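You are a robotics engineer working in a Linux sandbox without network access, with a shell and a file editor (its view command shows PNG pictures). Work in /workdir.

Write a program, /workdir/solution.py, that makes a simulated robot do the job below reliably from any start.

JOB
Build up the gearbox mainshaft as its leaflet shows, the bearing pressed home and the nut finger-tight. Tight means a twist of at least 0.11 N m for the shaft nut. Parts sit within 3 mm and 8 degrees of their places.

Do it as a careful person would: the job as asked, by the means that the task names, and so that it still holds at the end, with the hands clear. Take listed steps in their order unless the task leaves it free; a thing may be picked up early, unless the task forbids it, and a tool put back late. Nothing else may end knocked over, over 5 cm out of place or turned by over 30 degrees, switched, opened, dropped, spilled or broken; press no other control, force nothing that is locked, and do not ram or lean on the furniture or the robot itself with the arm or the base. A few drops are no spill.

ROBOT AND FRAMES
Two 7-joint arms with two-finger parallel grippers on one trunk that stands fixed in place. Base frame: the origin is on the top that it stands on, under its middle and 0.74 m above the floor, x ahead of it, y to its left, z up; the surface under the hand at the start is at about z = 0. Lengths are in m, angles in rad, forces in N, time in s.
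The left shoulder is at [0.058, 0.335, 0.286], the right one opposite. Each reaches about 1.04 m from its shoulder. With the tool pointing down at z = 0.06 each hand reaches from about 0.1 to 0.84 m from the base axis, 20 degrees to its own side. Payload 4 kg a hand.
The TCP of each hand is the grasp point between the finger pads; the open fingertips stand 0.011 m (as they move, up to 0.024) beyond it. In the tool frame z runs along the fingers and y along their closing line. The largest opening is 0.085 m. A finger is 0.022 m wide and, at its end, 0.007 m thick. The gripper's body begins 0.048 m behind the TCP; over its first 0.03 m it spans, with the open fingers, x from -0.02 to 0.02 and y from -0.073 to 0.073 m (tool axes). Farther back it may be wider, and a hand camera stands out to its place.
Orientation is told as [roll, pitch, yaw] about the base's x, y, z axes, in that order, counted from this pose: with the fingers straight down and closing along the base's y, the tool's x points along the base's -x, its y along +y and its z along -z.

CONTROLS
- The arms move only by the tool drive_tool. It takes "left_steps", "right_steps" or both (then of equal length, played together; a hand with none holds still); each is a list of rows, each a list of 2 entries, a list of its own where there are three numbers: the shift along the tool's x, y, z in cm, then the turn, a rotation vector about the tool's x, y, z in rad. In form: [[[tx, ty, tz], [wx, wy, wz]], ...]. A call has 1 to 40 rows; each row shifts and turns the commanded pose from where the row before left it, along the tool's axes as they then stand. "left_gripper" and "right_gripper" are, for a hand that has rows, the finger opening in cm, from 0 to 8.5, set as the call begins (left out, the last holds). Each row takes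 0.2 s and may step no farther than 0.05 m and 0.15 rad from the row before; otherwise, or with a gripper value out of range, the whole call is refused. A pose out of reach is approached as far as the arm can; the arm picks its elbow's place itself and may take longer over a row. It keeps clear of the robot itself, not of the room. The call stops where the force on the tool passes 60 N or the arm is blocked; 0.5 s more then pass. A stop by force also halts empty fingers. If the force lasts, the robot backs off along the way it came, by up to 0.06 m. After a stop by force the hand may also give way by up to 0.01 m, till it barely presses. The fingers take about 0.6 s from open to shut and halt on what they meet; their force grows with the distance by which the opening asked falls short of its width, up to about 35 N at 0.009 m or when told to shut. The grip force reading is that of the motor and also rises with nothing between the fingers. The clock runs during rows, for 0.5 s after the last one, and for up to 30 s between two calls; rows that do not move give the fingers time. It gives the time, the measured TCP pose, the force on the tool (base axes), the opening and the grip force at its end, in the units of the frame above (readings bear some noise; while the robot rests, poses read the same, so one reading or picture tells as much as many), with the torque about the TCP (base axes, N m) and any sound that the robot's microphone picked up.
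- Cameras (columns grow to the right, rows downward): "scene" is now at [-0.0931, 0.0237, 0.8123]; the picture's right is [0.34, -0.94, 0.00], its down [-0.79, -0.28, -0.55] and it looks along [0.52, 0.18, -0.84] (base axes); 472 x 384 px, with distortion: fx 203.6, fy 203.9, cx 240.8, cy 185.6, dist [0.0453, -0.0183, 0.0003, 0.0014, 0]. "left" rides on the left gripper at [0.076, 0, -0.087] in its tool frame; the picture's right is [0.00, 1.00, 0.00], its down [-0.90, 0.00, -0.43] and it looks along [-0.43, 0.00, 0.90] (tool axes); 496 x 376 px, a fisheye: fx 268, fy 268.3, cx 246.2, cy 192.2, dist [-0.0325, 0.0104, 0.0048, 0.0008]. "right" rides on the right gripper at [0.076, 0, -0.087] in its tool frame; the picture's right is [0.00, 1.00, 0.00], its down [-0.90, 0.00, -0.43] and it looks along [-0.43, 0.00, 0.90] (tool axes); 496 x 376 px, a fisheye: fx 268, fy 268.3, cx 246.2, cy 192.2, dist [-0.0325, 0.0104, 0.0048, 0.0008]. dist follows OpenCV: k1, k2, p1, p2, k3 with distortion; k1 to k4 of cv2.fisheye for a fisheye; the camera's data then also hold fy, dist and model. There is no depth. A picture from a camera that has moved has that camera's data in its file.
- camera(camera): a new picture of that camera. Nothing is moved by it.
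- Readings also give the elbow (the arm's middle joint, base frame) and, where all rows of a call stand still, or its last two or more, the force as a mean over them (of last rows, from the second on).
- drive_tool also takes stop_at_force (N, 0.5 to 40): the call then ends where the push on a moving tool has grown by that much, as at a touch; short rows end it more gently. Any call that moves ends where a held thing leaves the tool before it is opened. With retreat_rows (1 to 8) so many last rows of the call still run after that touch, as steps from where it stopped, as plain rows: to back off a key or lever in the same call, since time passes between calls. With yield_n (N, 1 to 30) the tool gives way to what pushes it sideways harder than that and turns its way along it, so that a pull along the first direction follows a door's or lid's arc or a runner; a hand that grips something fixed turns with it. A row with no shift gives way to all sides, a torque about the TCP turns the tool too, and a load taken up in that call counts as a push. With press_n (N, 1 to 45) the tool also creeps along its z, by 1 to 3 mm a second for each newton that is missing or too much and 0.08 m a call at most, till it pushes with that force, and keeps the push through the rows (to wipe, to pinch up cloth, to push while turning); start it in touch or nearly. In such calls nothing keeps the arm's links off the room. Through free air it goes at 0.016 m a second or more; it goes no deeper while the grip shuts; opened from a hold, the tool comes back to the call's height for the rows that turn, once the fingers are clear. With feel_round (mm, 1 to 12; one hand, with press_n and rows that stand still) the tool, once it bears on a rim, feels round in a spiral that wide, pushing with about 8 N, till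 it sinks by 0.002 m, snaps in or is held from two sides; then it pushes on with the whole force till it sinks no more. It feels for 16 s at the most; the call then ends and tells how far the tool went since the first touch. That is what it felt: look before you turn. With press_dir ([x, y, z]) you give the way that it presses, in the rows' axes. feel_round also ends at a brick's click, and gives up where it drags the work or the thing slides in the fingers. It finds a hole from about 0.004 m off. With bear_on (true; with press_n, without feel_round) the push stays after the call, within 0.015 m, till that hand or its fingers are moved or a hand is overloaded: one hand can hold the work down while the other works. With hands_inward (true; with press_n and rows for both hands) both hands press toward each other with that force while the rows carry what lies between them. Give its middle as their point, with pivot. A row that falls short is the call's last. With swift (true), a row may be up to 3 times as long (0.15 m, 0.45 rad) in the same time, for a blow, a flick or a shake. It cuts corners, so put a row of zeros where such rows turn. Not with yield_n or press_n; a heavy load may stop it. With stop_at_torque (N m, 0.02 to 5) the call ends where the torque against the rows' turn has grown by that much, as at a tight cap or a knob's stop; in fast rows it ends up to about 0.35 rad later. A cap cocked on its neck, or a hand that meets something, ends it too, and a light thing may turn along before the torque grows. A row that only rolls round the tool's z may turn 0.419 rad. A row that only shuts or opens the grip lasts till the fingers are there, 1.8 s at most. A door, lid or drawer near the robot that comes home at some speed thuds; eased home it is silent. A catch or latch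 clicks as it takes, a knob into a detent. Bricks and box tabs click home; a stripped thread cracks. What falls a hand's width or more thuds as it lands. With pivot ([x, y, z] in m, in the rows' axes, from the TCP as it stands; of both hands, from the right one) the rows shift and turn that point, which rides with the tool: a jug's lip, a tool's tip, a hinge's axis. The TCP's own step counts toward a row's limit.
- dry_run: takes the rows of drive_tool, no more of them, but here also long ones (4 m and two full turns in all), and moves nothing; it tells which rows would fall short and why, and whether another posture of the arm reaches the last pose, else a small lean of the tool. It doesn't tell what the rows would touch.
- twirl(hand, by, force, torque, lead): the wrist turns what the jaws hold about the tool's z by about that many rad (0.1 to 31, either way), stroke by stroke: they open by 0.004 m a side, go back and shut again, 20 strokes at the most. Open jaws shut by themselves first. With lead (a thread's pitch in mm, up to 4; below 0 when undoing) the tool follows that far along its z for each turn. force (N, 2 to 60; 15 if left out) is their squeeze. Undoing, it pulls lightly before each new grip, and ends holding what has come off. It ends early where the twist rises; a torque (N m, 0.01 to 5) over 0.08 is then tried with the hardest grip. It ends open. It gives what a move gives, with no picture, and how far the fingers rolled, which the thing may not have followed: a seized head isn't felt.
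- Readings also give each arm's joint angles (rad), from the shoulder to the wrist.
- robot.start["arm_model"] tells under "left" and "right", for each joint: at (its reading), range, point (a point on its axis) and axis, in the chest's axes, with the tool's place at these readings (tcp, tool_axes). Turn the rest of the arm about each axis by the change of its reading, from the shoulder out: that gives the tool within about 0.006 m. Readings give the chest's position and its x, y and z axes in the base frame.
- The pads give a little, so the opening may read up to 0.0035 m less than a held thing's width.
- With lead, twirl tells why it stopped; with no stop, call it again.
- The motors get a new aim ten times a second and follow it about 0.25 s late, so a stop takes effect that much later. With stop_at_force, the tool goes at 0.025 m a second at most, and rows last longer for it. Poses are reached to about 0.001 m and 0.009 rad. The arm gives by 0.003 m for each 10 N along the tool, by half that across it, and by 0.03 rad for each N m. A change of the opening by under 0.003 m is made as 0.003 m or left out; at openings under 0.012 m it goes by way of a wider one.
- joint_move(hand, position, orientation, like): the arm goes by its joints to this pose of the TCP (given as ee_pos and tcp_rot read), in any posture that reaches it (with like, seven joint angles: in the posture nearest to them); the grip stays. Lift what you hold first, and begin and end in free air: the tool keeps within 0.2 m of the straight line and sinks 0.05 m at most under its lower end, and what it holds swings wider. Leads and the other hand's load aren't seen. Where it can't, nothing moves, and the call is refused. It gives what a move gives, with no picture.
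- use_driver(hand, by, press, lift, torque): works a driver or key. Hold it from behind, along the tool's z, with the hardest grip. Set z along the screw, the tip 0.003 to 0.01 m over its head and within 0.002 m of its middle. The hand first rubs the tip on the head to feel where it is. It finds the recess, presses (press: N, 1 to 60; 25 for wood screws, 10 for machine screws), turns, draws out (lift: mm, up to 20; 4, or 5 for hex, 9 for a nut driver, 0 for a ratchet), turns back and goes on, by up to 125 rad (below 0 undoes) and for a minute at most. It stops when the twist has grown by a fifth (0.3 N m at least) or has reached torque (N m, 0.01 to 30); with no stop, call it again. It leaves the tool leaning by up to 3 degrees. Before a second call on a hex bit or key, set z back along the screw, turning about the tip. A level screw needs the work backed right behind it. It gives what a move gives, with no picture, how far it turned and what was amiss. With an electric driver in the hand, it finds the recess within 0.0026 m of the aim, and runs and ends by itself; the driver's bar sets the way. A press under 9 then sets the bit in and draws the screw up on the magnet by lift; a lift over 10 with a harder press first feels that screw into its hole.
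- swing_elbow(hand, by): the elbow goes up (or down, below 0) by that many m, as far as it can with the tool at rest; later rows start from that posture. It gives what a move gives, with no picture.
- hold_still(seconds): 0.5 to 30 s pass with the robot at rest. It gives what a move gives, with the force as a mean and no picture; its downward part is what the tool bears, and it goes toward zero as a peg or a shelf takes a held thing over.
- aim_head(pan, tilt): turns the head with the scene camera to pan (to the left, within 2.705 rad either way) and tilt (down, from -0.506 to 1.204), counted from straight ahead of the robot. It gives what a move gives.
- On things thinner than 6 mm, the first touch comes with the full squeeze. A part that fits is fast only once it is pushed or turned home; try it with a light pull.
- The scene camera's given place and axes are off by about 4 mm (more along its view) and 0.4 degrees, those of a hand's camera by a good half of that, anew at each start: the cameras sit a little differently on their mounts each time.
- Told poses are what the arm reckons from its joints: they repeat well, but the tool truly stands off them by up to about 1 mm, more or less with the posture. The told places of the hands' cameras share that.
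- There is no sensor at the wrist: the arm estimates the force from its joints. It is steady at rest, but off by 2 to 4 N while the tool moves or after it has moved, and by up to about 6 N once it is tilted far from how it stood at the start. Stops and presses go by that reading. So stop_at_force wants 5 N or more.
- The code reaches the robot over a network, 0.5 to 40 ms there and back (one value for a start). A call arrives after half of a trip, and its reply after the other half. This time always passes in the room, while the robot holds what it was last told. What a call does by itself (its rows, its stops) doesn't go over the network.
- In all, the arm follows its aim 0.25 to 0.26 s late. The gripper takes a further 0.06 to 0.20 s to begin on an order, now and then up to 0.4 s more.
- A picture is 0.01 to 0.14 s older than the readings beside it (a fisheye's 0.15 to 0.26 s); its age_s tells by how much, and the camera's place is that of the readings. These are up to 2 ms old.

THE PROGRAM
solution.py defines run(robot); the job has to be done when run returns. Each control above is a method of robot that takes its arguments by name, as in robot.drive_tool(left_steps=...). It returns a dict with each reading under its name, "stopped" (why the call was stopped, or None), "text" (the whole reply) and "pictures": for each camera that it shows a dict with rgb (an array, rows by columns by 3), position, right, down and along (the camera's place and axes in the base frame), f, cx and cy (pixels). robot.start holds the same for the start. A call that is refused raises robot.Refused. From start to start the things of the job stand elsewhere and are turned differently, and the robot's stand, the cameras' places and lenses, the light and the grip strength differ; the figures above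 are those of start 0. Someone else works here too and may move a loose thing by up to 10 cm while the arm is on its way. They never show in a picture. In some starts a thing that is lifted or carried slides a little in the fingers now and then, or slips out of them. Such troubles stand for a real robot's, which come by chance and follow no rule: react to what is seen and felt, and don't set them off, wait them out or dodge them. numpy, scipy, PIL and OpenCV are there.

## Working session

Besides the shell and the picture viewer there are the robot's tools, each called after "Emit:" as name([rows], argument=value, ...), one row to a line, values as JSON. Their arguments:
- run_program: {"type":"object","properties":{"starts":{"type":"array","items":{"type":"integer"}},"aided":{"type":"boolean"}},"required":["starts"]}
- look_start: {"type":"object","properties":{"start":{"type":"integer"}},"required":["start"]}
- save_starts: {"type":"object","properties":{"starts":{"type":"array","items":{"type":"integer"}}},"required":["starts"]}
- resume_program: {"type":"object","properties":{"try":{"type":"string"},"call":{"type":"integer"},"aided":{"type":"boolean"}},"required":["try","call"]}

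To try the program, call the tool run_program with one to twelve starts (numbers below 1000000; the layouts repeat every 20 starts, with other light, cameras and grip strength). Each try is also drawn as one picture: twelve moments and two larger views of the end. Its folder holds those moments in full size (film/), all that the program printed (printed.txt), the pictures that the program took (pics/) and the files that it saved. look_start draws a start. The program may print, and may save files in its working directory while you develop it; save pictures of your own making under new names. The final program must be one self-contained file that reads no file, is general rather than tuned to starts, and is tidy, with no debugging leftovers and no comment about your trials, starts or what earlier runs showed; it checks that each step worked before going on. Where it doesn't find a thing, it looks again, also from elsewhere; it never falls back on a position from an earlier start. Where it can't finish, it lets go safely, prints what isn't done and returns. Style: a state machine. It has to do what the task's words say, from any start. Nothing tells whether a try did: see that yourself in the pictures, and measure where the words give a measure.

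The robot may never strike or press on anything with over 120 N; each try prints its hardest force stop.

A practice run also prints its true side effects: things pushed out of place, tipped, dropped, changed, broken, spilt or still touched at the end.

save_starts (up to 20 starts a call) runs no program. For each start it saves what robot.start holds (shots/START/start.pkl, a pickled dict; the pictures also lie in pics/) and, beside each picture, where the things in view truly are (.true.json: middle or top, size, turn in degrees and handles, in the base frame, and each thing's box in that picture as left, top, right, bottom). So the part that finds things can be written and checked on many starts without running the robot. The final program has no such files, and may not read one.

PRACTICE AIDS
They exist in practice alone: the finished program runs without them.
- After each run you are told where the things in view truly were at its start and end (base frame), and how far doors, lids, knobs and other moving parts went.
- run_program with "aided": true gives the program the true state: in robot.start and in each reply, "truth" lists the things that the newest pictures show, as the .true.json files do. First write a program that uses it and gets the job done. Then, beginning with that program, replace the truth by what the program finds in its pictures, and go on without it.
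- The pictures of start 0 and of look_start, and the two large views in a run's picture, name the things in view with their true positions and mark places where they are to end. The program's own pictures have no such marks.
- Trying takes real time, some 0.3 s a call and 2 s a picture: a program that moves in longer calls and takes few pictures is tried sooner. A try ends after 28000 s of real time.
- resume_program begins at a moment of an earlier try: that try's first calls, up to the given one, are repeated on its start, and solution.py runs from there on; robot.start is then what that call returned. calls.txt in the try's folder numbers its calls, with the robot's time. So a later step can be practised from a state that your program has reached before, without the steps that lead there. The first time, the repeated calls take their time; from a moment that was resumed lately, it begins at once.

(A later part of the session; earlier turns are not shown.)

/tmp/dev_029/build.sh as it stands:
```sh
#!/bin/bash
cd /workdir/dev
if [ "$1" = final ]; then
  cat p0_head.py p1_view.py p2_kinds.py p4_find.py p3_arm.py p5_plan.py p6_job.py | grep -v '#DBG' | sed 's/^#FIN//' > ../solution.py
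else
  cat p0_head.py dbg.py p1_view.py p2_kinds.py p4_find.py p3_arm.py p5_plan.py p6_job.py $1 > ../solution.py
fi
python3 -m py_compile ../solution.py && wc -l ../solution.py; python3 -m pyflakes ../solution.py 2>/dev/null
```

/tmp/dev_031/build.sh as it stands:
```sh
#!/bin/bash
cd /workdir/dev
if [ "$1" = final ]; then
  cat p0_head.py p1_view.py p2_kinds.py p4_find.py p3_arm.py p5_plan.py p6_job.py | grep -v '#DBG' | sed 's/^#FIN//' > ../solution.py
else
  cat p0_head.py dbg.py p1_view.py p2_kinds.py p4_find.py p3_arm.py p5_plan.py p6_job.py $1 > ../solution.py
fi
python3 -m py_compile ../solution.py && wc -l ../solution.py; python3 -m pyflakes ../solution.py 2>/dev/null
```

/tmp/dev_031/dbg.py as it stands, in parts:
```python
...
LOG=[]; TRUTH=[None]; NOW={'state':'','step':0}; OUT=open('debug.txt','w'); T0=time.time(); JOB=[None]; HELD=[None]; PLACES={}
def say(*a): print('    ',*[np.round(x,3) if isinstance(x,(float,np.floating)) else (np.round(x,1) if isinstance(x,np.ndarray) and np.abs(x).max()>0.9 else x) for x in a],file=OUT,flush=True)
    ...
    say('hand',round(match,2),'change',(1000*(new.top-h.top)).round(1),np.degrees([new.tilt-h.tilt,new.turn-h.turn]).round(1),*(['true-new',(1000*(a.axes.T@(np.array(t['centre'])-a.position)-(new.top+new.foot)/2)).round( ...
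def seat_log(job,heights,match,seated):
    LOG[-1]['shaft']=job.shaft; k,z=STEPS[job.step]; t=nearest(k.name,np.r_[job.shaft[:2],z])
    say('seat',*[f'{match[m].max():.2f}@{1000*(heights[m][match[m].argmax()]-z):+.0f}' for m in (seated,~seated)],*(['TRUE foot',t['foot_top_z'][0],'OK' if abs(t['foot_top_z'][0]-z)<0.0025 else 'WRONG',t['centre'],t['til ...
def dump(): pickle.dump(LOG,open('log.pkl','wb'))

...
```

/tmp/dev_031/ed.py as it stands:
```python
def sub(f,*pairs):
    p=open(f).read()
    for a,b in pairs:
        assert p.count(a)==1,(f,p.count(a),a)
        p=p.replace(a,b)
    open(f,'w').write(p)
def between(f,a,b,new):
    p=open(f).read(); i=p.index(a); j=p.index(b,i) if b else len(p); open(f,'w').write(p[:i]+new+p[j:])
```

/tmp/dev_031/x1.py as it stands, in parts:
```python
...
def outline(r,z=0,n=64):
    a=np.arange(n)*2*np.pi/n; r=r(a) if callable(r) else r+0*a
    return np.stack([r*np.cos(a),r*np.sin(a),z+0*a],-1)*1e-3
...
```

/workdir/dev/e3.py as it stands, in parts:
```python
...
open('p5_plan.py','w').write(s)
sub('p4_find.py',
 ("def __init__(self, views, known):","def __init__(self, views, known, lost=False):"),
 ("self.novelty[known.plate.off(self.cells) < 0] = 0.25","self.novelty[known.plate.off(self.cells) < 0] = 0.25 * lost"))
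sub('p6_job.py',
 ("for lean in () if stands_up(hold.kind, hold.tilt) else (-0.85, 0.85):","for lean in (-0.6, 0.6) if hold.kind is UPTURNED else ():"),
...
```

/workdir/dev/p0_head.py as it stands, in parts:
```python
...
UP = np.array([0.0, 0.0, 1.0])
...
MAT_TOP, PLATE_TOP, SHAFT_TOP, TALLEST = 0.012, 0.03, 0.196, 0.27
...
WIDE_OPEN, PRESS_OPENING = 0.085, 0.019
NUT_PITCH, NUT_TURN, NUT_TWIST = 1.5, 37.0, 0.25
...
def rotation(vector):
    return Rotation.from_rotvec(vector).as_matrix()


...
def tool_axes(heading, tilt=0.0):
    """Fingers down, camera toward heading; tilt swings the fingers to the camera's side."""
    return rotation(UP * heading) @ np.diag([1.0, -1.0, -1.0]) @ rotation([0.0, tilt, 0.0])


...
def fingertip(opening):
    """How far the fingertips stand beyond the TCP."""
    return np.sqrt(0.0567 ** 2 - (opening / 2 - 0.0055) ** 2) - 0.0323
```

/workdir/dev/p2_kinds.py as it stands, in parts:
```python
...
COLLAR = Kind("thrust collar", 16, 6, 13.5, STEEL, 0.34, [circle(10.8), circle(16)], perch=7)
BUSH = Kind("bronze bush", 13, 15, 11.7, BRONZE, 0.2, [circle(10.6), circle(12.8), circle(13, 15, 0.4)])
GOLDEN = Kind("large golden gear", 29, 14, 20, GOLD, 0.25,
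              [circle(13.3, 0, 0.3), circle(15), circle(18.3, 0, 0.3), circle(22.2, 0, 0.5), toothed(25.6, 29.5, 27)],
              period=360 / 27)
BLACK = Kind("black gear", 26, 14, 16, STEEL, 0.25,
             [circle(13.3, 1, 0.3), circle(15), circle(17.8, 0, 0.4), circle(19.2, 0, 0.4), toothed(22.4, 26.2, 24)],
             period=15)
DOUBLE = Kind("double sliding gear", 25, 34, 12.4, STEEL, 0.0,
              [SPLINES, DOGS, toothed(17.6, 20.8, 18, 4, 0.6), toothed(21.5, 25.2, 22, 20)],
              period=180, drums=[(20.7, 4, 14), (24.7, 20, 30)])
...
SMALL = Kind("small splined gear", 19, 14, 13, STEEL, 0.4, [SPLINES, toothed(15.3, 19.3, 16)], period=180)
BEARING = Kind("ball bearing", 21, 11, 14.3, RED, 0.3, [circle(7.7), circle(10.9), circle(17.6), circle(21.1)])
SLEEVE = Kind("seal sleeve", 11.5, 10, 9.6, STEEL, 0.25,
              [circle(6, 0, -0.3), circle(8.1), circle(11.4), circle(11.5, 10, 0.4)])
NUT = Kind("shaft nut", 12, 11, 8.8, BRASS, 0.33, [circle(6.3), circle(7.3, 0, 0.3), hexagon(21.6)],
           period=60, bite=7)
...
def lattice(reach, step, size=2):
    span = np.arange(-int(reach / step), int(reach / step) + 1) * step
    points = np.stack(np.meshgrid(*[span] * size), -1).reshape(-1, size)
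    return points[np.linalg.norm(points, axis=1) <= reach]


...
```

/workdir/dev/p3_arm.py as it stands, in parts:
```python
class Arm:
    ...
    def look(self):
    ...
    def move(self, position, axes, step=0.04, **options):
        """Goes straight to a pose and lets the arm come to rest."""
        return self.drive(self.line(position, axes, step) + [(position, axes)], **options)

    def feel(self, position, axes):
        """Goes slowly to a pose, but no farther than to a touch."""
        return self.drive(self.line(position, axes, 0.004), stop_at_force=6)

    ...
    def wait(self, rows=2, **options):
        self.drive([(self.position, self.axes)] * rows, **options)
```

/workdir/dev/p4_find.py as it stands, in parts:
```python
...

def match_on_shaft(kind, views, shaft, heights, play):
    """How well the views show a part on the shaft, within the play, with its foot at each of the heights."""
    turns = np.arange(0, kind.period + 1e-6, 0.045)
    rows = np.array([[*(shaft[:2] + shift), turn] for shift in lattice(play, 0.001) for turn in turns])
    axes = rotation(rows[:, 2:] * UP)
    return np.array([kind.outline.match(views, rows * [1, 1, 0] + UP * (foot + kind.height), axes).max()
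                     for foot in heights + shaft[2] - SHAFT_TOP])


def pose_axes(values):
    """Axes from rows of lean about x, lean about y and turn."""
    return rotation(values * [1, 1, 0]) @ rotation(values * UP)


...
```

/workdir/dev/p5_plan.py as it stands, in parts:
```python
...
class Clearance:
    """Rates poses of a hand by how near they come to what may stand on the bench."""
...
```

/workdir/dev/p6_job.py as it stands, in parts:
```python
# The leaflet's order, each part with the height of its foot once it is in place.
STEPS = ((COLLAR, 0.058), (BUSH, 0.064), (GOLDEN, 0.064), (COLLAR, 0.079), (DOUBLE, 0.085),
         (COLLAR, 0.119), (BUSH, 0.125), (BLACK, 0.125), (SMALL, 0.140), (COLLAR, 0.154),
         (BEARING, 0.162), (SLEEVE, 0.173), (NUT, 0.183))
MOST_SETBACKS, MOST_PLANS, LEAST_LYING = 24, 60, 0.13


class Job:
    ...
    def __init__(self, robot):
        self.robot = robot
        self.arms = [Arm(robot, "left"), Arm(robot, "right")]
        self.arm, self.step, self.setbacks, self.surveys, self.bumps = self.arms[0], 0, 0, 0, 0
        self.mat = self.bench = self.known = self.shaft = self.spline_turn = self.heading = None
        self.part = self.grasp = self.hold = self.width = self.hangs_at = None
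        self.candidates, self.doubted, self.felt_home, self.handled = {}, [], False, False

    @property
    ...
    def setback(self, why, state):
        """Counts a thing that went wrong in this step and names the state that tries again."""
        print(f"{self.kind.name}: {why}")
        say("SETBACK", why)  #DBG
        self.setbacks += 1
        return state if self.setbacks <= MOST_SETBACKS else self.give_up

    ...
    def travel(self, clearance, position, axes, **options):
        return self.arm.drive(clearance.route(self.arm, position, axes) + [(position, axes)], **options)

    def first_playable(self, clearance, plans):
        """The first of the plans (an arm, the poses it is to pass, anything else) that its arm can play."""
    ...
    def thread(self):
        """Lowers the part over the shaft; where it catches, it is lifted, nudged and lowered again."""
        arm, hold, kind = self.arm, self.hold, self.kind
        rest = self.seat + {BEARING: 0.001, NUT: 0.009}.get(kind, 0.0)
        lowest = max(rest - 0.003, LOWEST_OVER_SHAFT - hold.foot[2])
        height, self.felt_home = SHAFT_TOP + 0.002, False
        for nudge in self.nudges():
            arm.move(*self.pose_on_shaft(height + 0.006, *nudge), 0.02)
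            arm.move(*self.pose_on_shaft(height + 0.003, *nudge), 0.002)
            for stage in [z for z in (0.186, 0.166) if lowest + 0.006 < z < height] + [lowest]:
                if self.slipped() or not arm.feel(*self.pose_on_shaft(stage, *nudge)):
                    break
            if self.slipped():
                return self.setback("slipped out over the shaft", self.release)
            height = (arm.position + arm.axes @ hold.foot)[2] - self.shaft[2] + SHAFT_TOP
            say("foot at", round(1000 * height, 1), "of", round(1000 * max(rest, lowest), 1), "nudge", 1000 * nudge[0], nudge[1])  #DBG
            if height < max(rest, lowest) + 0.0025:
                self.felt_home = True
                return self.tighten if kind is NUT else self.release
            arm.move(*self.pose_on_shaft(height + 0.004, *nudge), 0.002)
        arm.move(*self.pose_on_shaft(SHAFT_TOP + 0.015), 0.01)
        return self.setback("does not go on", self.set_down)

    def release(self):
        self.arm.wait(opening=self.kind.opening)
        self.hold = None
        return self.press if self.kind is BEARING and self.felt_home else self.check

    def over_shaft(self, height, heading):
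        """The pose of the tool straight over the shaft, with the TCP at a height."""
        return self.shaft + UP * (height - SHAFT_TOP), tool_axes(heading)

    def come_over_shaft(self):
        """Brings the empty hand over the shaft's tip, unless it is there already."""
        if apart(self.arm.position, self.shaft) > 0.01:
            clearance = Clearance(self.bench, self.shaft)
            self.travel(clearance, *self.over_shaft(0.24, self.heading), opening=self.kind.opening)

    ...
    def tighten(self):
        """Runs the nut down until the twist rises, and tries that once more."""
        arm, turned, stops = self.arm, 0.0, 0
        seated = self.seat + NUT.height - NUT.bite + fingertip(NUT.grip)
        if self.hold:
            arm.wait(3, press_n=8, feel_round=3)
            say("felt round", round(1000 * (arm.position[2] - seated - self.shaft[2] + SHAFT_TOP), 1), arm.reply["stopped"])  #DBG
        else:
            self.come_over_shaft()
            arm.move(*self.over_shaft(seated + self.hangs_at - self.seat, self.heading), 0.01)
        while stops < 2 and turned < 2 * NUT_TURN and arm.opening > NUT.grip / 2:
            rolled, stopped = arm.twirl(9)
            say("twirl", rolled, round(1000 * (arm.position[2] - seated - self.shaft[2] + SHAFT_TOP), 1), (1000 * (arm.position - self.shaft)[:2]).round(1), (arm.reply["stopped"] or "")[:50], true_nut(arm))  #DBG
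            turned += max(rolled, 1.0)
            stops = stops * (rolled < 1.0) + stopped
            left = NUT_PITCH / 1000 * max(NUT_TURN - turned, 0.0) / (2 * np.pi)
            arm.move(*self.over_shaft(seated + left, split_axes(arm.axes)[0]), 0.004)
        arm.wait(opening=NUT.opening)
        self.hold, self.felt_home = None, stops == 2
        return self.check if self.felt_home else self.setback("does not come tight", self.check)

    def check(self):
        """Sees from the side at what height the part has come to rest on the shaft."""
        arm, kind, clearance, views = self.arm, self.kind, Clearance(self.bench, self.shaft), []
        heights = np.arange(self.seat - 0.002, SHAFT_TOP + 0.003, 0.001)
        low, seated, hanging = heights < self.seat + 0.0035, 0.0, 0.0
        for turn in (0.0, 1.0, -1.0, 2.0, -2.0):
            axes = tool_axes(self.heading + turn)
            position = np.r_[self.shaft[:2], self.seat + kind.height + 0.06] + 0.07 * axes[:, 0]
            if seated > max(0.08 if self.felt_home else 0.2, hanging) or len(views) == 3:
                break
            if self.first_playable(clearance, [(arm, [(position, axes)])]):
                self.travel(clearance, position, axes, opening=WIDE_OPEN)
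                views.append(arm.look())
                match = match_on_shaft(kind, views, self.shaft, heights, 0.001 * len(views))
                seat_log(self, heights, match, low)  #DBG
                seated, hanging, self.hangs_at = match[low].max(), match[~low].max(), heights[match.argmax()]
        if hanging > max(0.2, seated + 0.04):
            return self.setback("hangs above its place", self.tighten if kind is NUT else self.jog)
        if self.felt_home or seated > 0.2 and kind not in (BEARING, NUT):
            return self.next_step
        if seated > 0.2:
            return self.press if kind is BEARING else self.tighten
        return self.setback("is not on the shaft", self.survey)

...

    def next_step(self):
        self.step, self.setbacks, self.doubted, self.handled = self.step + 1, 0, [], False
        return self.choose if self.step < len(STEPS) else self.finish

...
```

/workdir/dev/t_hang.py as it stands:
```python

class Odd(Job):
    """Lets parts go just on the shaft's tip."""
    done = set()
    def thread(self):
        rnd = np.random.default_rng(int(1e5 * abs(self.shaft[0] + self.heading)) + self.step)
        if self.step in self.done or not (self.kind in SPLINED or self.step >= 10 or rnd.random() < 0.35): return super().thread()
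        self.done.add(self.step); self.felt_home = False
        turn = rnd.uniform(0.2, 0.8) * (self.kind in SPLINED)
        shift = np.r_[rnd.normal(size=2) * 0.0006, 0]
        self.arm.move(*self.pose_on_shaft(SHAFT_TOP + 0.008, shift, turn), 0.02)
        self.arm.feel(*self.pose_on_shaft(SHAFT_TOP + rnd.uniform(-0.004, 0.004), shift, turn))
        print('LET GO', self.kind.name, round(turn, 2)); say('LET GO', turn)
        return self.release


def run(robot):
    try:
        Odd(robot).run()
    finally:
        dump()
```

```bash
cd /workdir/dev; python3 - <<'E'
from ed import *
sub('p6_job.py',
('''# The leaflet's order, each part with the height of its foot once it is in place.
STEPS = ((COLLAR, 0.058), (BUSH, 0.064), (GOLDEN, 0.064), (COLLAR, 0.079), (DOUBLE, 0.085),
         (COLLAR, 0.119), (BUSH, 0.125), (BLACK, 0.125), (SMALL, 0.140), (COLLAR, 0.154),
         (BEARING, 0.162), (SLEEVE, 0.173), (NUT, 0.183))
''','''# The leaflet's order, each part with the height of its foot once it is in place.
STEPS = ((COLLAR, 0.058), (BUSH, 0.064), (GOLDEN, 0.064), (COLLAR, 0.079), (DOUBLE, 0.085),
         (COLLAR, 0.119), (BUSH, 0.125), (BLACK, 0.125), (SMALL, 0.140), (COLLAR, 0.154),
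         (BEARING, 0.162), (SLEEVE, 0.173), (NUT, 0.183))
LEAST_IN_PLACE = {COLLAR: 0.25, BUSH: 0.13, GOLDEN: 0.16, DOUBLE: 0.04, BLACK: 0.2, SMALL: 0.16,
                  BEARING: 0.14, SLEEVE: 0.24, NUT: 0.3}
'''),
('self.part = self.grasp = self.hold = self.width = self.hangs_at = None','self.part = self.grasp = self.hold = self.width = None'),
('''        self.candidates, self.doubted, self.felt_home, self.handled = {}, [], False, False
''','''        self.candidates, self.doubted = {}, []
        self.handled = self.felt_home = self.jogged = False
'''),
('height, self.felt_home = SHAFT_TOP + 0.002, False','height, self.felt_home, self.jogged = SHAFT_TOP + 0.002, False, False'),
('''        return self.press if self.kind is BEARING and self.felt_home else self.check
''','''        if not self.felt_home:
            return self.jog
        return self.press if self.kind is BEARING else self.check
'''),
('''        if self.hold:
            arm.wait(3, press_n=8, feel_round=3)
            say("felt round", round(1000 * (arm.position[2] - seated - self.shaft[2] + SHAFT_TOP), 1), arm.reply["stopped"])  #DBG
        else:
            self.come_over_shaft()
            arm.move(*self.over_shaft(seated + self.hangs_at - self.seat, self.heading), 0.01)
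''','''        arm.wait(3, press_n=8, feel_round=3)
        say("felt round", round(1000 * (arm.position[2] - seated - self.shaft[2] + SHAFT_TOP), 1), arm.reply["stopped"])  #DBG
'''),
('''            left = NUT_PITCH / 1000 * max(NUT_TURN - turned, 0.0) / (2 * np.pi)
''','''            left = NUT_PITCH / 1000 * max(NUT_TURN - turned, 0.0) / (2 * np.pi) if self.hold else 0.0
'''),
('''        return self.check if self.felt_home else self.setback("does not come tight", self.check)
''','''        return self.check if self.felt_home else self.setback("does not come tight", self.jog)
'''),
)
between('p6_job.py','    def check(self):','    def next_step(self):','''    def seen_in_place(self):
        """Whether a look from one of several sides shows the part in its place on the shaft."""
        arm, kind, clearance = self.arm, self.kind, Clearance(self.bench, self.shaft)
        for turn in (0.0, 1.0, -1.0, 2.0):
            axes = tool_axes(self.heading + turn)
            position = np.r_[self.shaft[:2], self.seat + kind.height + 0.06] + 0.07 * axes[:, 0]
            if self.first_playable(clearance, [(arm, [(position, axes)])]):
                self.travel(clearance, position, axes, opening=WIDE_OPEN)
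                match = match_on_shaft(kind, arm.look(), self.shaft, self.seat)
                seat_log(self, match)  #DBG
                if match > LEAST_IN_PLACE[kind]:
                    return True
        return False

    def check(self):
        """Goes on once the part is seen in its place, or was felt to go there and does not hang."""
        seen = self.seen_in_place()
        if not seen and not self.jogged:
            return self.setback("is not seen in its place", self.jog)
        if self.felt_home or seen and self.kind not in (BEARING, NUT):
            return self.next_step
        if seen and self.kind is BEARING:
            return self.press
        return self.setback("is not on the shaft", self.survey)

    def jog(self):
        """Feels for the part above its place. One that hangs there is squeezed and turned bit by bit until it drops."""
        arm, kind, self.jogged = self.arm, self.kind, True
        lowest = self.seat + kind.height + (-0.005 if kind is NUT else 0.003)
        self.come_over_shaft()
        for level in sorted({max(level, lowest) for level in (0.166, 0.135)}, reverse=True):
            height = level + fingertip(kind.grip)
            arm.feel(*self.over_shaft(height, self.heading))
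            for turn in np.arange(1, 13) * 0.11:
                arm.wait(opening=kind.grip - 0.009)
                hangs = arm.opening > kind.grip - 0.0035
                say("jog", level, round(turn, 2), arm.opening, true_part(self))  #DBG
                if hangs and kind is NUT:
                    return self.tighten
                if hangs:
                    self.felt_home = False
                    arm.move(*self.over_shaft(height, self.heading + turn))
                arm.wait(opening=kind.opening)
                if not hangs:
                    break
        return self.check

''')
between('p4_find.py','def match_on_shaft(','def pose_axes(','''def match_on_shaft(kind, view, shaft, foot):
    """How well a view shows a part on the shaft with its foot at about a height."""
    tops = [shaft + [*shift, foot + rise + kind.height - SHAFT_TOP]
            for shift in lattice(0.001, 0.001) for rise in np.arange(-2, 4) * 0.001]
    return max(kind.outline.match([view], np.array(tops), rotation(turn * UP)).max()
               for turn in np.arange(0, kind.period + 1e-6, 0.045))


''')
between('dbg.py','def seat_log(','def dump(','''def true_part(job):
    TRUTH[0]=job.arm.reply.get('truth') or TRUTH[0]; k,z=STEPS[job.step]
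    T=[t for t in TRUTH[0] or [] if t['name']==k.name and np.linalg.norm(np.array(t['centre'][:2])-job.shaft[:2])<0.02]
    t=T and max(T,key=lambda t:t['centre'][2])
    return t and ('TRUE foot',t['foot_top_z'][0],'OK' if abs(t['foot_top_z'][0]-z)<0.0025 else 'WRONG',t['tilt'],t.get('yaw'))
def seat_log(job,match):
    LOG[-1]['shaft']=job.shaft; say('seat',round(float(match),2),true_part(job))
''')
E
sed -n '/def tighten/,/def next_step/p' p6_job.py | grep -v '#DBG'; cat ed.py
```

```text
    def tighten(self):
        """Runs the nut down until the twist rises, and tries that once more."""
        arm, turned, stops = self.arm, 0.0, 0
        seated = self.seat + NUT.height - NUT.bite + fingertip(NUT.grip)
        arm.wait(3, press_n=8, feel_round=3)
        while stops < 2 and turned < 2 * NUT_TURN and arm.opening > NUT.grip / 2:
            rolled, stopped = arm.twirl(9)
            turned += max(rolled, 1.0)
            stops = stops * (rolled < 1.0) + stopped
            left = NUT_PITCH / 1000 * max(NUT_TURN - turned, 0.0) / (2 * np.pi) if self.hold else 0.0
            arm.move(*self.over_shaft(seated + left, split_axes(arm.axes)[0]), 0.004)
        arm.wait(opening=NUT.opening)
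        self.hold, self.felt_home = None, stops == 2
        return self.check if self.felt_home else self.setback("does not come tight", self.jog)

    def seen_in_place(self):
        """Whether a look from one of several sides shows the part in its place on the shaft."""
        arm, kind, clearance = self.arm, self.kind, Clearance(self.bench, self.shaft)
        for turn in (0.0, 1.0, -1.0, 2.0):
            axes = tool_axes(self.heading + turn)
            position = np.r_[self.shaft[:2], self.seat + kind.height + 0.06] + 0.07 * axes[:, 0]
            if self.first_playable(clearance, [(arm, [(position, axes)])]):
                self.travel(clearance, position, axes, opening=WIDE_OPEN)
                match = match_on_shaft(kind, arm.look(), self.shaft, self.seat)
                if match > LEAST_IN_PLACE[kind]:
                    return True
        return False

    def check(self):
        """Goes on once the part is seen in its place, or was felt to go there and does not hang."""
        seen = self.seen_in_place()
        if not seen and not self.jogged:
            return self.setback("is not seen in its place", self.jog)
        if self.felt_home or seen and self.kind not in (BEARING, NUT):
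            return self.next_step
        if seen and self.kind is BEARING:
            return self.press
        return self.setback("is not on the shaft", self.survey)

    def jog(self):
        """Feels for the part above its place. One that hangs there is squeezed and turned bit by bit until it drops."""
        arm, kind, self.jogged = self.arm, self.kind, True
        lowest = self.seat + kind.height + (-0.005 if kind is NUT else 0.003)
        self.come_over_shaft()
        for level in sorted({max(level, lowest) for level in (0.166, 0.135)}, reverse=True):
            height = level + fingertip(kind.grip)
            arm.feel(*self.over_shaft(height, self.heading))
            for turn in np.arange(1, 13) * 0.11:
                arm.wait(opening=kind.grip - 0.009)
                hangs = arm.opening > kind.grip - 0.0035
                if hangs and kind is NUT:
                    return self.tighten
                if hangs:
                    self.felt_home = False
                    arm.move(*self.over_shaft(height, self.heading + turn))
                arm.wait(opening=kind.opening)
                if not hangs:
                    break
        return self.check

    def next_step(self):
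def sub(f,*pairs):
    p=open(f).read()
    for a,b in pairs:
        assert p.count(a)==1,(f,p.count(a),a)
        p=p.replace(a,b)
    open(f,'w').write(p)
def between(f,a,b,new):
    p=open(f).read(); i=p.index(a); j=p.index(b,i) if b else len(p); open(f,'w').write(p[:i]+new+p[j:])
```

```bash
cd /workdir/dev; python3 - <<'E'
from ed import *
sub('p6_job.py',
('''                if not hangs:
                    break
        return self.check
''','''                if not hangs:
                    break
            else:
                return self.setback("hangs above its place", self.jog)
        return self.check
'''),
('"""Feels for the part above its place. One that hangs there is squeezed and turned bit by bit until it drops."""',
 '"""Feels for the part above its place; if it hangs there, turns it bit by bit until it drops."""'))
E
./build.sh t_hang.py
```

```text
1499 ../solution.py
```

Emit:
run_program(starts=[221,223,226,228,230,235], aided=true)

```text
start 221: the program ran to its end; ended at 1388 s after 822 calls; force stops 0; side effects: none; picture: runs/036_start221/film.png
truly, at the start (base frame, m): thrust collar middle [0.36, 0.485, 0.022], turned -90.0 degrees; bronze bush middle [0.149, 0.363, 0.02], turned 39.0 degrees; large golden gear middle [0.25, 0.41, 0.019], turned -118.0 degrees; thrust collar middle [0.36, 0.423, 0.022], turned -90.0 degrees; double sliding gear middle [0.094, 0.43, 0.02], turned -2.0 degrees; thrust collar middle [0.308, 0.122, 0.015], turned -119.0 degrees; bronze bush middle [0.126, 0.183, 0.02], turned 77.0 degrees; black gear middle [0.159, 0.073, 0.019], turned 131.0 degrees; small splined gear middle [0.279, 0.057, 0.019], turned 155.0 degrees; thrust collar middle [0.36, 0.015, 0.022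], turned -90.0 degrees; seal sleeve middle [0.336, 0.34, 0.017], turned 161.0 degrees; ball bearing middle [0.145, 0.292, 0.018], turned -167.0 degrees; shaft nut middle [0.533, 0.027, 0.006], turned -117.0 degrees; burnt armature middle [0.34, -0.104, 0.06], turned -90.0 degrees; spark plug middle [0.387, 0.592, 0.048], turned -90.0 degrees; new armature middle [0.34, -0.176, 0.06], turned -90.0 degrees
truly, at the end (base frame, m): thrust collar middle [0.265, 0.25, 0.082], turned -61.0 degrees; large golden gear middle [0.264, 0.25, 0.071], turned 169.0 degrees; double sliding gear middle [0.265, 0.25, 0.102], turned 27.0 degrees; black gear middle [0.265, 0.25, 0.132], turned -163.0 degrees; small splined gear middle [0.265, 0.25, 0.147], turned 151.0 degrees; thrust collar middle [0.265, 0.25, 0.157], turned -89.0 degrees; seal sleeve middle [0.265, 0.25, 0.178], turned 170.0 degrees; ball bearing middle [0.265, 0.25, 0.167], turned -59.0 degrees; shaft nut middle [0.265, 0.25, 0.188], turned -61.0 degrees; starter motor leaflet middle [0.559, -0.335, 0.133], turned -90.0 degrees; new armature middle [0.34, -0.176, 0.06], turned -90.0 degrees; starter case middle [0.255, -0.335, 0.071], turned -90.0 degrees; cam carrier middle [0.255, 0.69, 0.009], turned -90.0 degrees; cylinder head leaflet middle [0.559, 0.83, 0.133], turned -90.0 degrees; blue inlet camshaft middle [0.352, 1.035, 0.034], turned -90.0 degrees; burnt armature middle [0.34, -0.104, 0.06], turned -90.0 degrees
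LET GO thrust collar 0.0
LET GO large golden gear 0.0
double sliding gear: something else lies there
LET GO double sliding gear 0.75
LET GO thrust collar 0.0
LET GO small splined gear 0.25
LET GO thrust collar 0.0
LET GO ball bearing 0.0
LET GO seal sleeve 0.0
shaft nut: something else lies there
shaft nut: something else lies there
shaft nut: a finger met something
shaft nut: something else lies there
shaft nut: has been moved
shaft nut: something else lies there
shaft nut: something else lies there
shaft nut: a finger met something
shaft nut: something else lies there
shaft nut: something else lies there
shaft nut: something else lies there
shaft nut: something else lies there
shaft nut: something else lies there
LET GO shaft nut 0.0
The mainshaft is built up.

start 223: the program ran to its end; ended at 967 s after 606 calls; force stops 0; side effects: none; picture: runs/036_start223/film.png
truly, at the start (base frame, m): thrust collar middle [0.358, 0.244, 0.015], turned -104.0 degrees; bronze bush middle [0.291, -0.085, 0.02], turned 156.0 degrees; large golden gear middle [0.194, 0.139, 0.019], turned -151.0 degrees; thrust collar middle [0.41, 0.223, 0.022], turned -90.0 degrees; double sliding gear middle [0.278, 0.34, 0.02], turned 5.0 degrees; thrust collar middle [0.358, -0.163, 0.015], turned -93.0 degrees; bronze bush middle [0.373, -0.054, 0.02], turned -53.0 degrees; black gear middle [0.143, -0.046, 0.014], turned -88.0 degrees; small splined gear middle [0.293, 0.185, 0.019], turned 47.0 degrees; thrust collar middle [0.41, -0.185, 0.022], turned -90.0 degrees; seal sleeve middle [0.297, -0.163, 0.017], turned -133.0 degrees; ball bearing middle [0.217, 0.261, 0.018], turned -148.0 degrees; shaft nut middle [0.313, -0.294, 0.006], turned 170.0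 degrees; burnt armature middle [0.39, -0.304, 0.06], turned -90.0 degrees; mainshaft leaflet middle [0.571, -0.001, 0.133], turned -90.0 degrees; new armature middle [0.39, -0.376, 0.06], turned -90.0 degrees
truly, at the end (base frame, m): large golden gear middle [0.314, 0.05, 0.071], turned 140.0 degrees; double sliding gear middle [0.314, 0.051, 0.102], turned 32.0 degrees; black gear middle [0.314, 0.052, 0.132], turned -46.0 degrees; small splined gear middle [0.314, 0.051, 0.147], turned -29.0 degrees; thrust collar middle [0.314, 0.051, 0.157], turned -29.0 degrees; seal sleeve middle [0.314, 0.051, 0.178], turned -117.0 degrees; ball bearing middle [0.314, 0.051, 0.167], turned 166.0 degrees; shaft nut middle [0.314, 0.051, 0.188], turned 99.0 degrees; starter case middle [0.305, -0.535, 0.071], turned -90.0 degrees; new armature middle [0.39, -0.376, 0.06], turned -90.0 degrees; cam carrier middle [0.305, 0.49, 0.009], turned -90.0 degrees; brush plate middle [0.245, -0.405, 0.006], turned -90.0 degrees; blue inlet camshaft middle [0.402, 0.835, 0.034], turned -90.0 degrees; burnt armature middle [0.39, -0.304, 0.06], turned -90.0 degrees; starter motor leaflet middle [0.609, -0.535, 0.133], turned -90.0 degrees; cam carrier middle [0.305, 0.438, 0.009], turned -90.0 degrees
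LET GO double sliding gear 0.43
small splined gear: slipped out of the fingers
LET GO small splined gear 0.79
LET GO thrust collar 0.0
LET GO ball bearing 0.0
LET GO seal sleeve 0.0
LET GO shaft nut 0.0
The mainshaft is built up.

start 226: the program ran to its end; ended at 935 s after 543 calls; force stops 0; side effects: none; picture: runs/036_start226/film.png
truly, at the start (base frame, m): thrust collar middle [0.35, 0.409, 0.015], turned -83.0 degrees; bronze bush middle [0.332, 0.508, 0.008], turned 6.0 degrees; large golden gear middle [0.328, 0.338, 0.019], turned 159.0 degrees; thrust collar middle [0.41, 0.373, 0.022], turned -90.0 degrees; double sliding gear middle [0.387, 0.085, 0.029], turned -91.0 degrees; thrust collar middle [0.356, 0.004, 0.015], turned -54.0 degrees; bronze bush middle [0.469, 0.06, 0.008], turned -156.0 degrees; black gear middle [0.149, 0.153, 0.015], turned 153.0 degrees; small splined gear middle [0.151, 0.022, 0.014], turned 30.0 degrees; thrust collar middle [0.41, -0.035, 0.022], turned -90.0 degrees; seal sleeve middle [0.475, 0.347, 0.005], turned -50.0 degrees; ball bearing middle [0.189, 0.289, 0.018], turned -149.0 degrees; shaft nut middle [0.252, 0.022, 0.018], turned -83.0 degrees; burnt armature middle [0.39, -0.154, 0.06], turned -90.0 degrees; spark plug middle [0.437, 0.542, 0.048], turned -90.0 degrees; new armature middle [0.39, -0.226, 0.06], turned -90.0 degrees
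truly, at the end (base frame, m): large golden gear middle [0.314, 0.2, 0.071], turned 166.0 degrees; thrust collar middle [0.315, 0.2, 0.082], turned -90.0 degrees; double sliding gear middle [0.315, 0.2, 0.102], turned -29.0 degrees; black gear middle [0.315, 0.201, 0.132], turned -109.0 degrees; small splined gear middle [0.315, 0.2, 0.147], turned -151.0 degrees; thrust collar middle [0.314, 0.2, 0.157], turned -135.0 degrees; seal sleeve middle [0.315, 0.2, 0.178], turned -73.0 degrees; ball bearing middle [0.315, 0.2, 0.167], turned -143.0 degrees; shaft nut middle [0.315, 0.2, 0.188], turned -60.0 degrees; starter case middle [0.305, -0.385, 0.071], turned -90.0 degrees; starter motor leaflet middle [0.609, -0.385, 0.133], turned -90.0 degrees; new armature middle [0.39, -0.226, 0.06], turned -90.0 degrees; cam carrier middle [0.305, 0.64, 0.009], turned -90.0 degrees; blue inlet camshaft middle [0.402, 0.985, 0.034], turned -90.0 degrees; burnt armature middle [0.39, -0.154, 0.06], turned -90.0 degrees; cam carrier middle [0.305, 0.588, 0.009], turned -90.0 degrees
LET GO thrust collar 0.0
LET GO large golden gear 0.0
LET GO double sliding gear 0.3
LET GO thrust collar 0.0
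LET GO bronze bush 0.0
LET GO black gear 0.0
LET GO small splined gear 0.43
LET GO thrust collar 0.0
LET GO ball bearing 0.0
LET GO seal sleeve 0.0
LET GO shaft nut 0.0
The mainshaft is built up.

start 228: the program ran to its end; ended at 916 s after 532 calls; force stops 0; side effects: none; picture: runs/036_start228/film.png
truly, at the start (base frame, m): thrust collar middle [0.268, 0.113, 0.015], turned -130.0 degrees; bronze bush middle [0.116, -0.024, 0.02], turned 49.0 degrees; large golden gear middle [0.08, 0.167, 0.007], turned -108.0 degrees; thrust collar middle [0.313, 0.208, 0.015], turned -58.0 degrees; double sliding gear middle [0.173, 0.182, 0.029], turned 169.0 degrees; thrust collar middle [0.299, -0.218, 0.015], turned -81.0 degrees; bronze bush middle [0.435, 0.131, 0.008], turned 89.0 degrees; black gear middle [0.289, -0.146, 0.019], turned -116.0 degrees; small splined gear middle [0.183, -0.118, 0.019], turned 75.0 degrees; thrust collar middle [0.36, -0.235, 0.022], turned -90.0 degrees; seal sleeve middle [0.388, -0.047, 0.017], turned 156.0 degrees; ball bearing middle [0.273, 0.275, 0.016], turned -174.0 degrees; shaft nut middle [0.192, -0.185, 0.018], turned -100.0 degrees; burnt armature middle [0.34, -0.354, 0.06], turned -90.0 degrees; mainshaft leaflet middle [0.562, -0.028, 0.133], turned -90.0 degrees; new armature middle [0.34, -0.426, 0.06], turned -90.0 degrees
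truly, at the end (base frame, m): large golden gear middle [0.265, 0.001, 0.071], turned -99.0 degrees; double sliding gear middle [0.265, 0.0, 0.102], turned -28.0 degrees; black gear middle [0.265, -0.001, 0.132], turned -124.0 degrees; small splined gear middle [0.265, 0.0, 0.147], turned -31.0 degrees; seal sleeve middle [0.265, 0.0, 0.178], turned 73.0 degrees; ball bearing middle [0.265, 0.0, 0.167], turned 71.0 degrees; shaft nut middle [0.265, 0.0, 0.188], turned -117.0 degrees; starter case middle [0.255, -0.585, 0.071], turned -90.0 degrees; new armature middle [0.34, -0.426, 0.06], turned -90.0 degrees; starter motor leaflet middle [0.559, -0.585, 0.133], turned -90.0 degrees; burnt armature middle [0.34, -0.354, 0.06], turned -90.0 degrees; cylinder head leaflet middle [0.558, 0.58, 0.133], turned -90.0 degrees; brush plate middle [0.195, -0.455, 0.006], turned -90.0 degrees; cam carrier middle [0.255, 0.44, 0.009], turned -90.0 degrees; dowel pin middle [0.387, 0.418, 0.021], turned -90.0 degrees; armature stand middle [0.34, -0.39, 0.015], turned -90.0 degrees
LET GO bronze bush 0.0
LET GO large golden gear 0.0
LET GO double sliding gear 0.62
LET GO black gear 0.0
LET GO small splined gear 0.66
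LET GO thrust collar 0.0
LET GO ball bearing 0.0
LET GO seal sleeve 0.0
LET GO shaft nut 0.0
The mainshaft is built up.

start 230: the program ran to its end; ended at 1432 s after 852 calls; force stops 0; side effects: none; picture: runs/036_start230/film.png
truly, at the start (base frame, m): thrust collar middle [0.46, 0.485, 0.022], turned -90.0 degrees; bronze bush middle [0.297, 0.341, 0.02], turned -78.0 degrees; large golden gear middle [0.346, 0.404, 0.019], turned -6.0 degrees; thrust collar middle [0.418, 0.423, 0.015], turned -89.0 degrees; double sliding gear middle [0.518, 0.446, 0.02], turned -96.0 degrees; thrust collar middle [0.375, 0.055, 0.015], turned -64.0 degrees; bronze bush middle [0.432, 0.349, 0.02], turned -37.0 degrees; black gear middle [0.521, -0.055, 0.007], turned 5.0 degrees; small splined gear middle [0.527, 0.106, 0.007], turned 10.0 degrees; thrust collar middle [0.46, 0.015, 0.022], turned -90.0 degrees; seal sleeve middle [0.14, 0.316, 0.005], turned 4.0 degrees; ball bearing middle [0.527, 0.284, 0.006], turned -104.0 degrees; shaft nut middle [0.349, 0.113, 0.018], turned -55.0 degrees; burnt armature middle [0.44, -0.104, 0.06], turned -90.0 degrees; gearbox mainshaft middle [0.365, 0.25, 0.104], turned -90.0 degrees; end cover middle [0.295, -0.11, 0.014], turned -90.0 degrees
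truly, at the end (base frame, m): large golden gear middle [0.365, 0.251, 0.071], turned -10.0 degrees; thrust collar middle [0.365, 0.25, 0.082], turned 107.0 degrees; double sliding gear middle [0.365, 0.25, 0.102], turned 152.0 degrees; black gear middle [0.365, 0.249, 0.132], turned 41.0 degrees; small splined gear middle [0.365, 0.25, 0.147], turned 149.0 degrees; thrust collar middle [0.365, 0.25, 0.157], turned -90.0 degrees; seal sleeve middle [0.14, 0.316, 0.005], turned 4.0 degrees; ball bearing middle [0.365, 0.25, 0.167], turned -19.0 degrees; shaft nut middle [0.349, 0.113, 0.018], turned -55.0 degrees; starter case middle [0.355, -0.335, 0.071], turned -90.0 degrees; new armature middle [0.44, -0.176, 0.06], turned -90.0 degrees; starter motor leaflet middle [0.659, -0.335, 0.133], turned -90.0 degrees; burnt armature middle [0.44, -0.104, 0.06], turned -90.0 degrees; cam carrier middle [0.355, 0.69, 0.009], turned -90.0 degrees; brush plate middle [0.295, -0.205, 0.006], turned -90.0 degrees; armature stand middle [0.44, -0.14, 0.015], turned -90.0 degrees
bronze bush: something else lies there
LET GO bronze bush 0.0
LET GO large golden gear 0.0
thrust collar: slipped out of the fingers
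double sliding gear: something else lies there
double sliding gear: has been moved
LET GO double sliding gear 0.38
thrust collar: slipped out of the fingers
LET GO black gear 0.0
LET GO small splined gear 0.7
LET GO ball bearing 0.0
seal sleeve: something else lies there
seal sleeve: something else lies there
seal sleeve: something else lies there
seal sleeve: something else lies there
seal sleeve: something else lies there
seal sleeve: something else lies there
seal sleeve: something else lies there
seal sleeve: something else lies there
seal sleeve: something else lies there
seal sleeve: something else lies there
seal sleeve: something else lies there
seal sleeve: something else lies there
seal sleeve: something else lies there
seal sleeve: something else lies there
seal sleeve: something else lies there
seal sleeve: something else lies there
seal sleeve: has been moved
seal sleeve: something else lies there
seal sleeve: something else lies there
seal sleeve: something else lies there
seal sleeve: has been moved
seal sleeve: something else lies there
seal sleeve: something else lies there
seal sleeve: something else lies there
seal sleeve: has been moved
Not done: seal sleeve, shaft nut

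start 235: the program ran to its end; ended at 1280 s after 742 calls; force stops 0; side effects: none; picture: runs/036_start235/film.png
truly, at the start (base frame, m): thrust collar middle [0.356, 0.608, 0.015], turned -94.0 degrees; bronze bush middle [0.15, 0.604, 0.008], turned -135.0 degrees; large golden gear middle [0.197, 0.708, 0.007], turned 23.0 degrees; thrust collar middle [0.371, 0.553, 0.015], turned -56.0 degrees; double sliding gear middle [0.146, 0.454, 0.022], turned 71.0 degrees; thrust collar middle [0.359, 0.251, 0.015], turned -99.0 degrees; bronze bush middle [0.35, 0.306, 0.02], turned -120.0 degrees; black gear middle [0.421, 0.417, 0.019], turned -31.0 degrees; small splined gear middle [0.465, 0.135, 0.007], turned 26.0 degrees; thrust collar middle [0.356, 0.187, 0.015], turned -84.0 degrees; seal sleeve middle [0.479, 0.238, 0.005], turned 94.0 degrees; ball bearing middle [0.295, 0.571, 0.018], turned 81.0 degrees; shaft nut middle [0.266, 0.313, 0.018], turned 44.0 degrees; spark plug middle [0.437, 0.742, 0.048], turned -90.0 degrees; burnt armature middle [0.39, 0.046, 0.06], turned -90.0 degrees; new armature middle [0.39, -0.026, 0.06], turned -90.0 degrees
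truly, at the end (base frame, m): large golden gear middle [0.314, 0.401, 0.071], turned -19.0 degrees; double sliding gear middle [0.315, 0.4, 0.102], turned 91.0 degrees; black gear middle [0.316, 0.4, 0.132], turned -65.0 degrees; small splined gear middle [0.315, 0.4, 0.147], turned 30.0 degrees; thrust collar middle [0.314, 0.4, 0.082], turned -75.0 degrees; seal sleeve middle [0.315, 0.4, 0.178], turned -48.0 degrees; ball bearing middle [0.315, 0.4, 0.167], turned 43.0 degrees; shaft nut middle [0.315, 0.4, 0.188], turned 69.0 degrees; new armature middle [0.39, -0.026, 0.06], turned -90.0 degrees; starter case middle [0.305, -0.185, 0.071], turned -90.0 degrees; cam carrier middle [0.305, 0.84, 0.009], turned -90.0 degrees; cam carrier middle [0.305, 0.788, 0.009], turned -90.0 degrees; carrier nut middle [0.19, 0.78, 0.006], turned -90.0 degrees; burnt armature middle [0.39, 0.046, 0.06], turned -90.0 degrees; starter motor leaflet middle [0.609, -0.185, 0.133], turned -90.0 degrees; carrier nut middle [0.214, 0.747, 0.006], turned -80.0 degrees
LET GO bronze bush 0.0
double sliding gear: something else lies there
double sliding gear: out of reach
double sliding gear: slipped out of the fingers
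double sliding gear: slipped out of the fingers
double sliding gear: out of reach
double sliding gear: out of reach
double sliding gear: out of reach
double sliding gear: something else lies there
double sliding gear: something else lies there
LET GO double sliding gear 0.8
LET GO thrust collar 0.0
LET GO black gear 0.0
LET GO small splined gear 0.23
LET GO ball bearing 0.0
seal sleeve: the grip is not as wide as the part
seal sleeve: has been moved
LET GO seal sleeve 0.0
LET GO shaft nut 0.0
The mainshaft is built up.
```

```bash
cd /workdir; cp dev/good_032.py solution.py
```

```text
(no output)
```

```bash
cd /workdir/runs; grep -v SLID 036_start230/debug.txt | awk '/seal sleeve\] choose/{p=1} p' | grep -E "candidates|look|from" | cut -c1-130 | head -36; echo; grep -v SLID 036_start221/debug.txt | awk '/shaft nut\] choose/{p=1} p' | grep -E "candidates|look|grasp|SETB" | grep -v "something else" | cut -c1-130 | head -48
```

```text
     candidates [0.42, 0.27, 0.06, 0.05, 0.04]
     from [0.225 0.278 0.069] cost 0.0 effort 4.102
     look merit 0.45 [0.139 0.315 0.004] tilt 0 err [-0.6 -1.  -0.7] true tilt 0
     from [0.293 0.059 0.073] cost 0.0 effort 0.784
     look merit 0.09 [0.347 0.112 0.021] tilt 27 err [ 206.5 -204.5   16.1] true tilt 0
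     candidates [(0.14, 1.0), 0.39, 0.11, 0.1, 0.28]
     from [0.398 0.661 0.078] cost 0.006 effort 1.638
     look merit -0.3 [0.442 0.748 0.004] tilt 0 err [302.4 431.9  -0.6] true tilt 0
     from [0.215 0.369 0.074] cost 0.0 effort 4.08
     look merit 0.4 [0.14  0.315 0.004] tilt 0 err [ 0.3 -1.  -0.7] true tilt 0
     from [ 0.462 -0.003  0.078] cost 0.0 effort 0.902
     look merit -0.03 [0.462 0.077 0.024] tilt 91 err [ 321.7 -238.6   19. ] true tilt 0
     candidates [0.29, 0.08, 0.05, 0.04, 0.02]
     from [0.282 0.074 0.074] cost 0.0 effort 0.784
     look merit 0.24 [0.347 0.114 0.021] tilt 29 err [ 206.7 -202.1   16.4] true tilt 0
     from [0.339 0.633 0.071] cost 0.197 effort 0.871
     look merit 0.11 [0.416 0.637 0.01 ] tilt 26 err [275.5 320.8   5. ] true tilt 0
     from [0.481 0.565 0.075] cost 0.0 effort 0.892
     look merit -0.04 [0.458 0.486 0.024] tilt 90 err [318.  170.2  18.7] true tilt 0
     candidates [0.11, 0.05, 0.04, 0.03, 0.02]
     from [0.361 0.603 0.065] cost 0.0 effort 0.784
     look merit 0.08 [0.294 0.636 0.011] tilt 41 err [154.1 320.4   5.7] true tilt 0
     from [0.44  0.344 0.077] cost 0.1 effort 0.942
     look merit -0.02 [0.46  0.421 0.025] tilt 90 err [319.9 104.7  20.3] true tilt 0
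     from [ 0.344 -0.173  0.193] cost 0.842 effort 3.147
     look merit 0.08 [ 0.418 -0.188  0.012] tilt 53 err [ 277.6 -503.5    6.6] true tilt 0
     candidates [0.06, 0.01, 0.0, 0.39, -0.03]
     from [0.383 0.01  0.077] cost 0.0 effort 1.134
     look merit -0.02 [0.461 0.014 0.024] tilt 91 err [ 320.7 -302.    19.2] true tilt 0
     from [ 0.404 -0.01   0.06 ] cost 0.059 effort 3.67
     look merit -0.06 [ 0.42  -0.086  0.006] tilt 0
     from [0.351 0.637 0.058] cost 0.0 effort 3.573
     look merit 0.07 [0.418 0.689 0.006] tilt 0
     candidates [(0.17, 1.0), 0.05, (-0.03, 1.0), 0.01, 0.4]
     from [0.394 0.677 0.094] cost 0.2 effort 1.486
     look merit -0.21 [0.444 0.748 0.004] tilt 0 err [304.2 432.3  -0.6] true tilt 0

     candidates [0.32, 0.23, 0.2, 0.19, 0.17]
     grasp left [0.532 0.027 0.029] heading -2.0 tilt 0.0  lean 0.0 cost 2.9
     look merit 0.29 [0.532 0.028 0.006] tilt 0 err [-0.7  0.6  0.1] true tilt 0
     grasp left [0.312 0.642 0.034] heading 0.79 tilt 0.6  lean 0.35 cost 8.0
     look merit 0.2 [0.312 0.64  0.011] tilt 34 err [-220.6  612.6    4.6] true tilt 0
     candidates [(0.0, 1.0), (-0.05, 1.0), 0.18, 0.17, 0.34]
     grasp left [0.126 0.275 0.037] heading -1.29 tilt 0.8  lean 0.9 cost 102.4
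     look merit 0.19 [0.135 0.292 0.025] tilt 90 err [-398.5  265.2   18.7] true tilt 0
     grasp left [0.141 0.283 0.04 ] heading -3.11 tilt -1.2  lean 0.64 cost 105.2
     grasp left [0.141 0.283 0.04 ] heading -3.11 tilt -1.2  lean 0.64 cost 105.2
     SETBACK a finger met something
     grasp right [0.133 0.283 0.042] heading -0.08 tilt 1.6  lean 0.52 cost 54.6
     look merit 0.11 [0.131 0.283 0.019] tilt 92 err [-401.9  256.    12.5] true tilt 0
     grasp left [0.597 0.598 0.031] heading -0.77 tilt 1.4  lean 0.31 cost 111.7
     look merit -0.08 [0.589 0.612 0.013] tilt 67 err [ 56.2 585.3   6.9] true tilt 0
     SETBACK has been moved
     candidates [0.29, (-0.13, 0.9), 0.19, (-0.03, 1.0), 0.12]
     grasp left [0.249 0.647 0.033] heading -2.82 tilt -0.38  lean 0.58 cost 22.7
     look merit 0.17 [0.254 0.637 0.009] tilt 20 err [-279.3  610.     2.6] true tilt 0
     candidates [(0.06, 1.0), (0.08, 1.0), 0.24, 0.17, 0.15]
     grasp left [ 0.347 -0.059  0.035] heading -0.12 tilt 0.8  lean 0.67 cost 18.9
     look merit -0.06 [ 0.35  -0.08   0.012] tilt 44 err [-183.5 -107.3    6. ] true tilt 0
     grasp left [0.14  0.276 0.033] heading -1.91 tilt 0.8  lean 1.04 cost 162.6
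     look merit 0.18 [0.134 0.293 0.023] tilt 90 err [-398.6  266.1   17.2] true tilt 0
     grasp left [0.141 0.283 0.039] heading -3.13 tilt -1.2  lean 0.63 cost 109.7
     grasp left [0.141 0.283 0.039] heading -3.13 tilt -1.2  lean 0.63 cost 109.7
     SETBACK a finger met something
     grasp right [0.141 0.288 0.041] heading 3.1 tilt -1.2  lean 0.45 cost 66.2
     look merit 0.12 [0.131 0.282 0.025] tilt 93 err [-401.6  255.3   18.9] true tilt 0
     grasp left [0.193 0.639 0.029] heading 0.02 tilt 0.0  lean 0.0 cost 2.7
     look merit 0.16 [0.197 0.636 0.012] tilt 47 err [-336.3  608.5    5.9] true tilt 0
     candidates [0.15, 0.15, 0.13, 0.12, 0.12]
     grasp left [0.313 0.699 0.028] heading -1.53 tilt -0.2  lean 0.2 cost 18.8
     look merit 0.21 [0.313 0.693 0.012] tilt 48 err [-220.2  666.3    6.3] true tilt 0
     grasp left [0.19  0.69  0.036] heading -2.41 tilt -0.8  lean 0.42 cost 15.2
     look merit 0.18 [0.194 0.689 0.005] tilt 0 err [-339.3  662.4   -1. ] true tilt 0
     grasp left [ 0.197 -0.065  0.033] heading 1.3 tilt -0.4  lean 0.4 cost 16.3
     look merit 0.2 [ 0.194 -0.074  0.012] tilt 41 err [-338.8 -100.9    5.6] true tilt 0
     candidates [0.34, 0.14, 0.12, 0.1, 0.07]
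     grasp left [0.532 0.027 0.029] heading -1.98 tilt 0.0  lean 0.0 cost 2.7
     look merit 0.36 [0.532 0.028 0.005] tilt 0 err [-1.1  0.5 -1.1] true tilt 0
     grasp left [0.532 0.028 0.027] heading -2.03 tilt 0.0  lean 0.0 cost 2.9
     grasp left [0.533 0.027 0.027] heading -2.0 tilt 0.0  lean 0.0 cost 2.7
```

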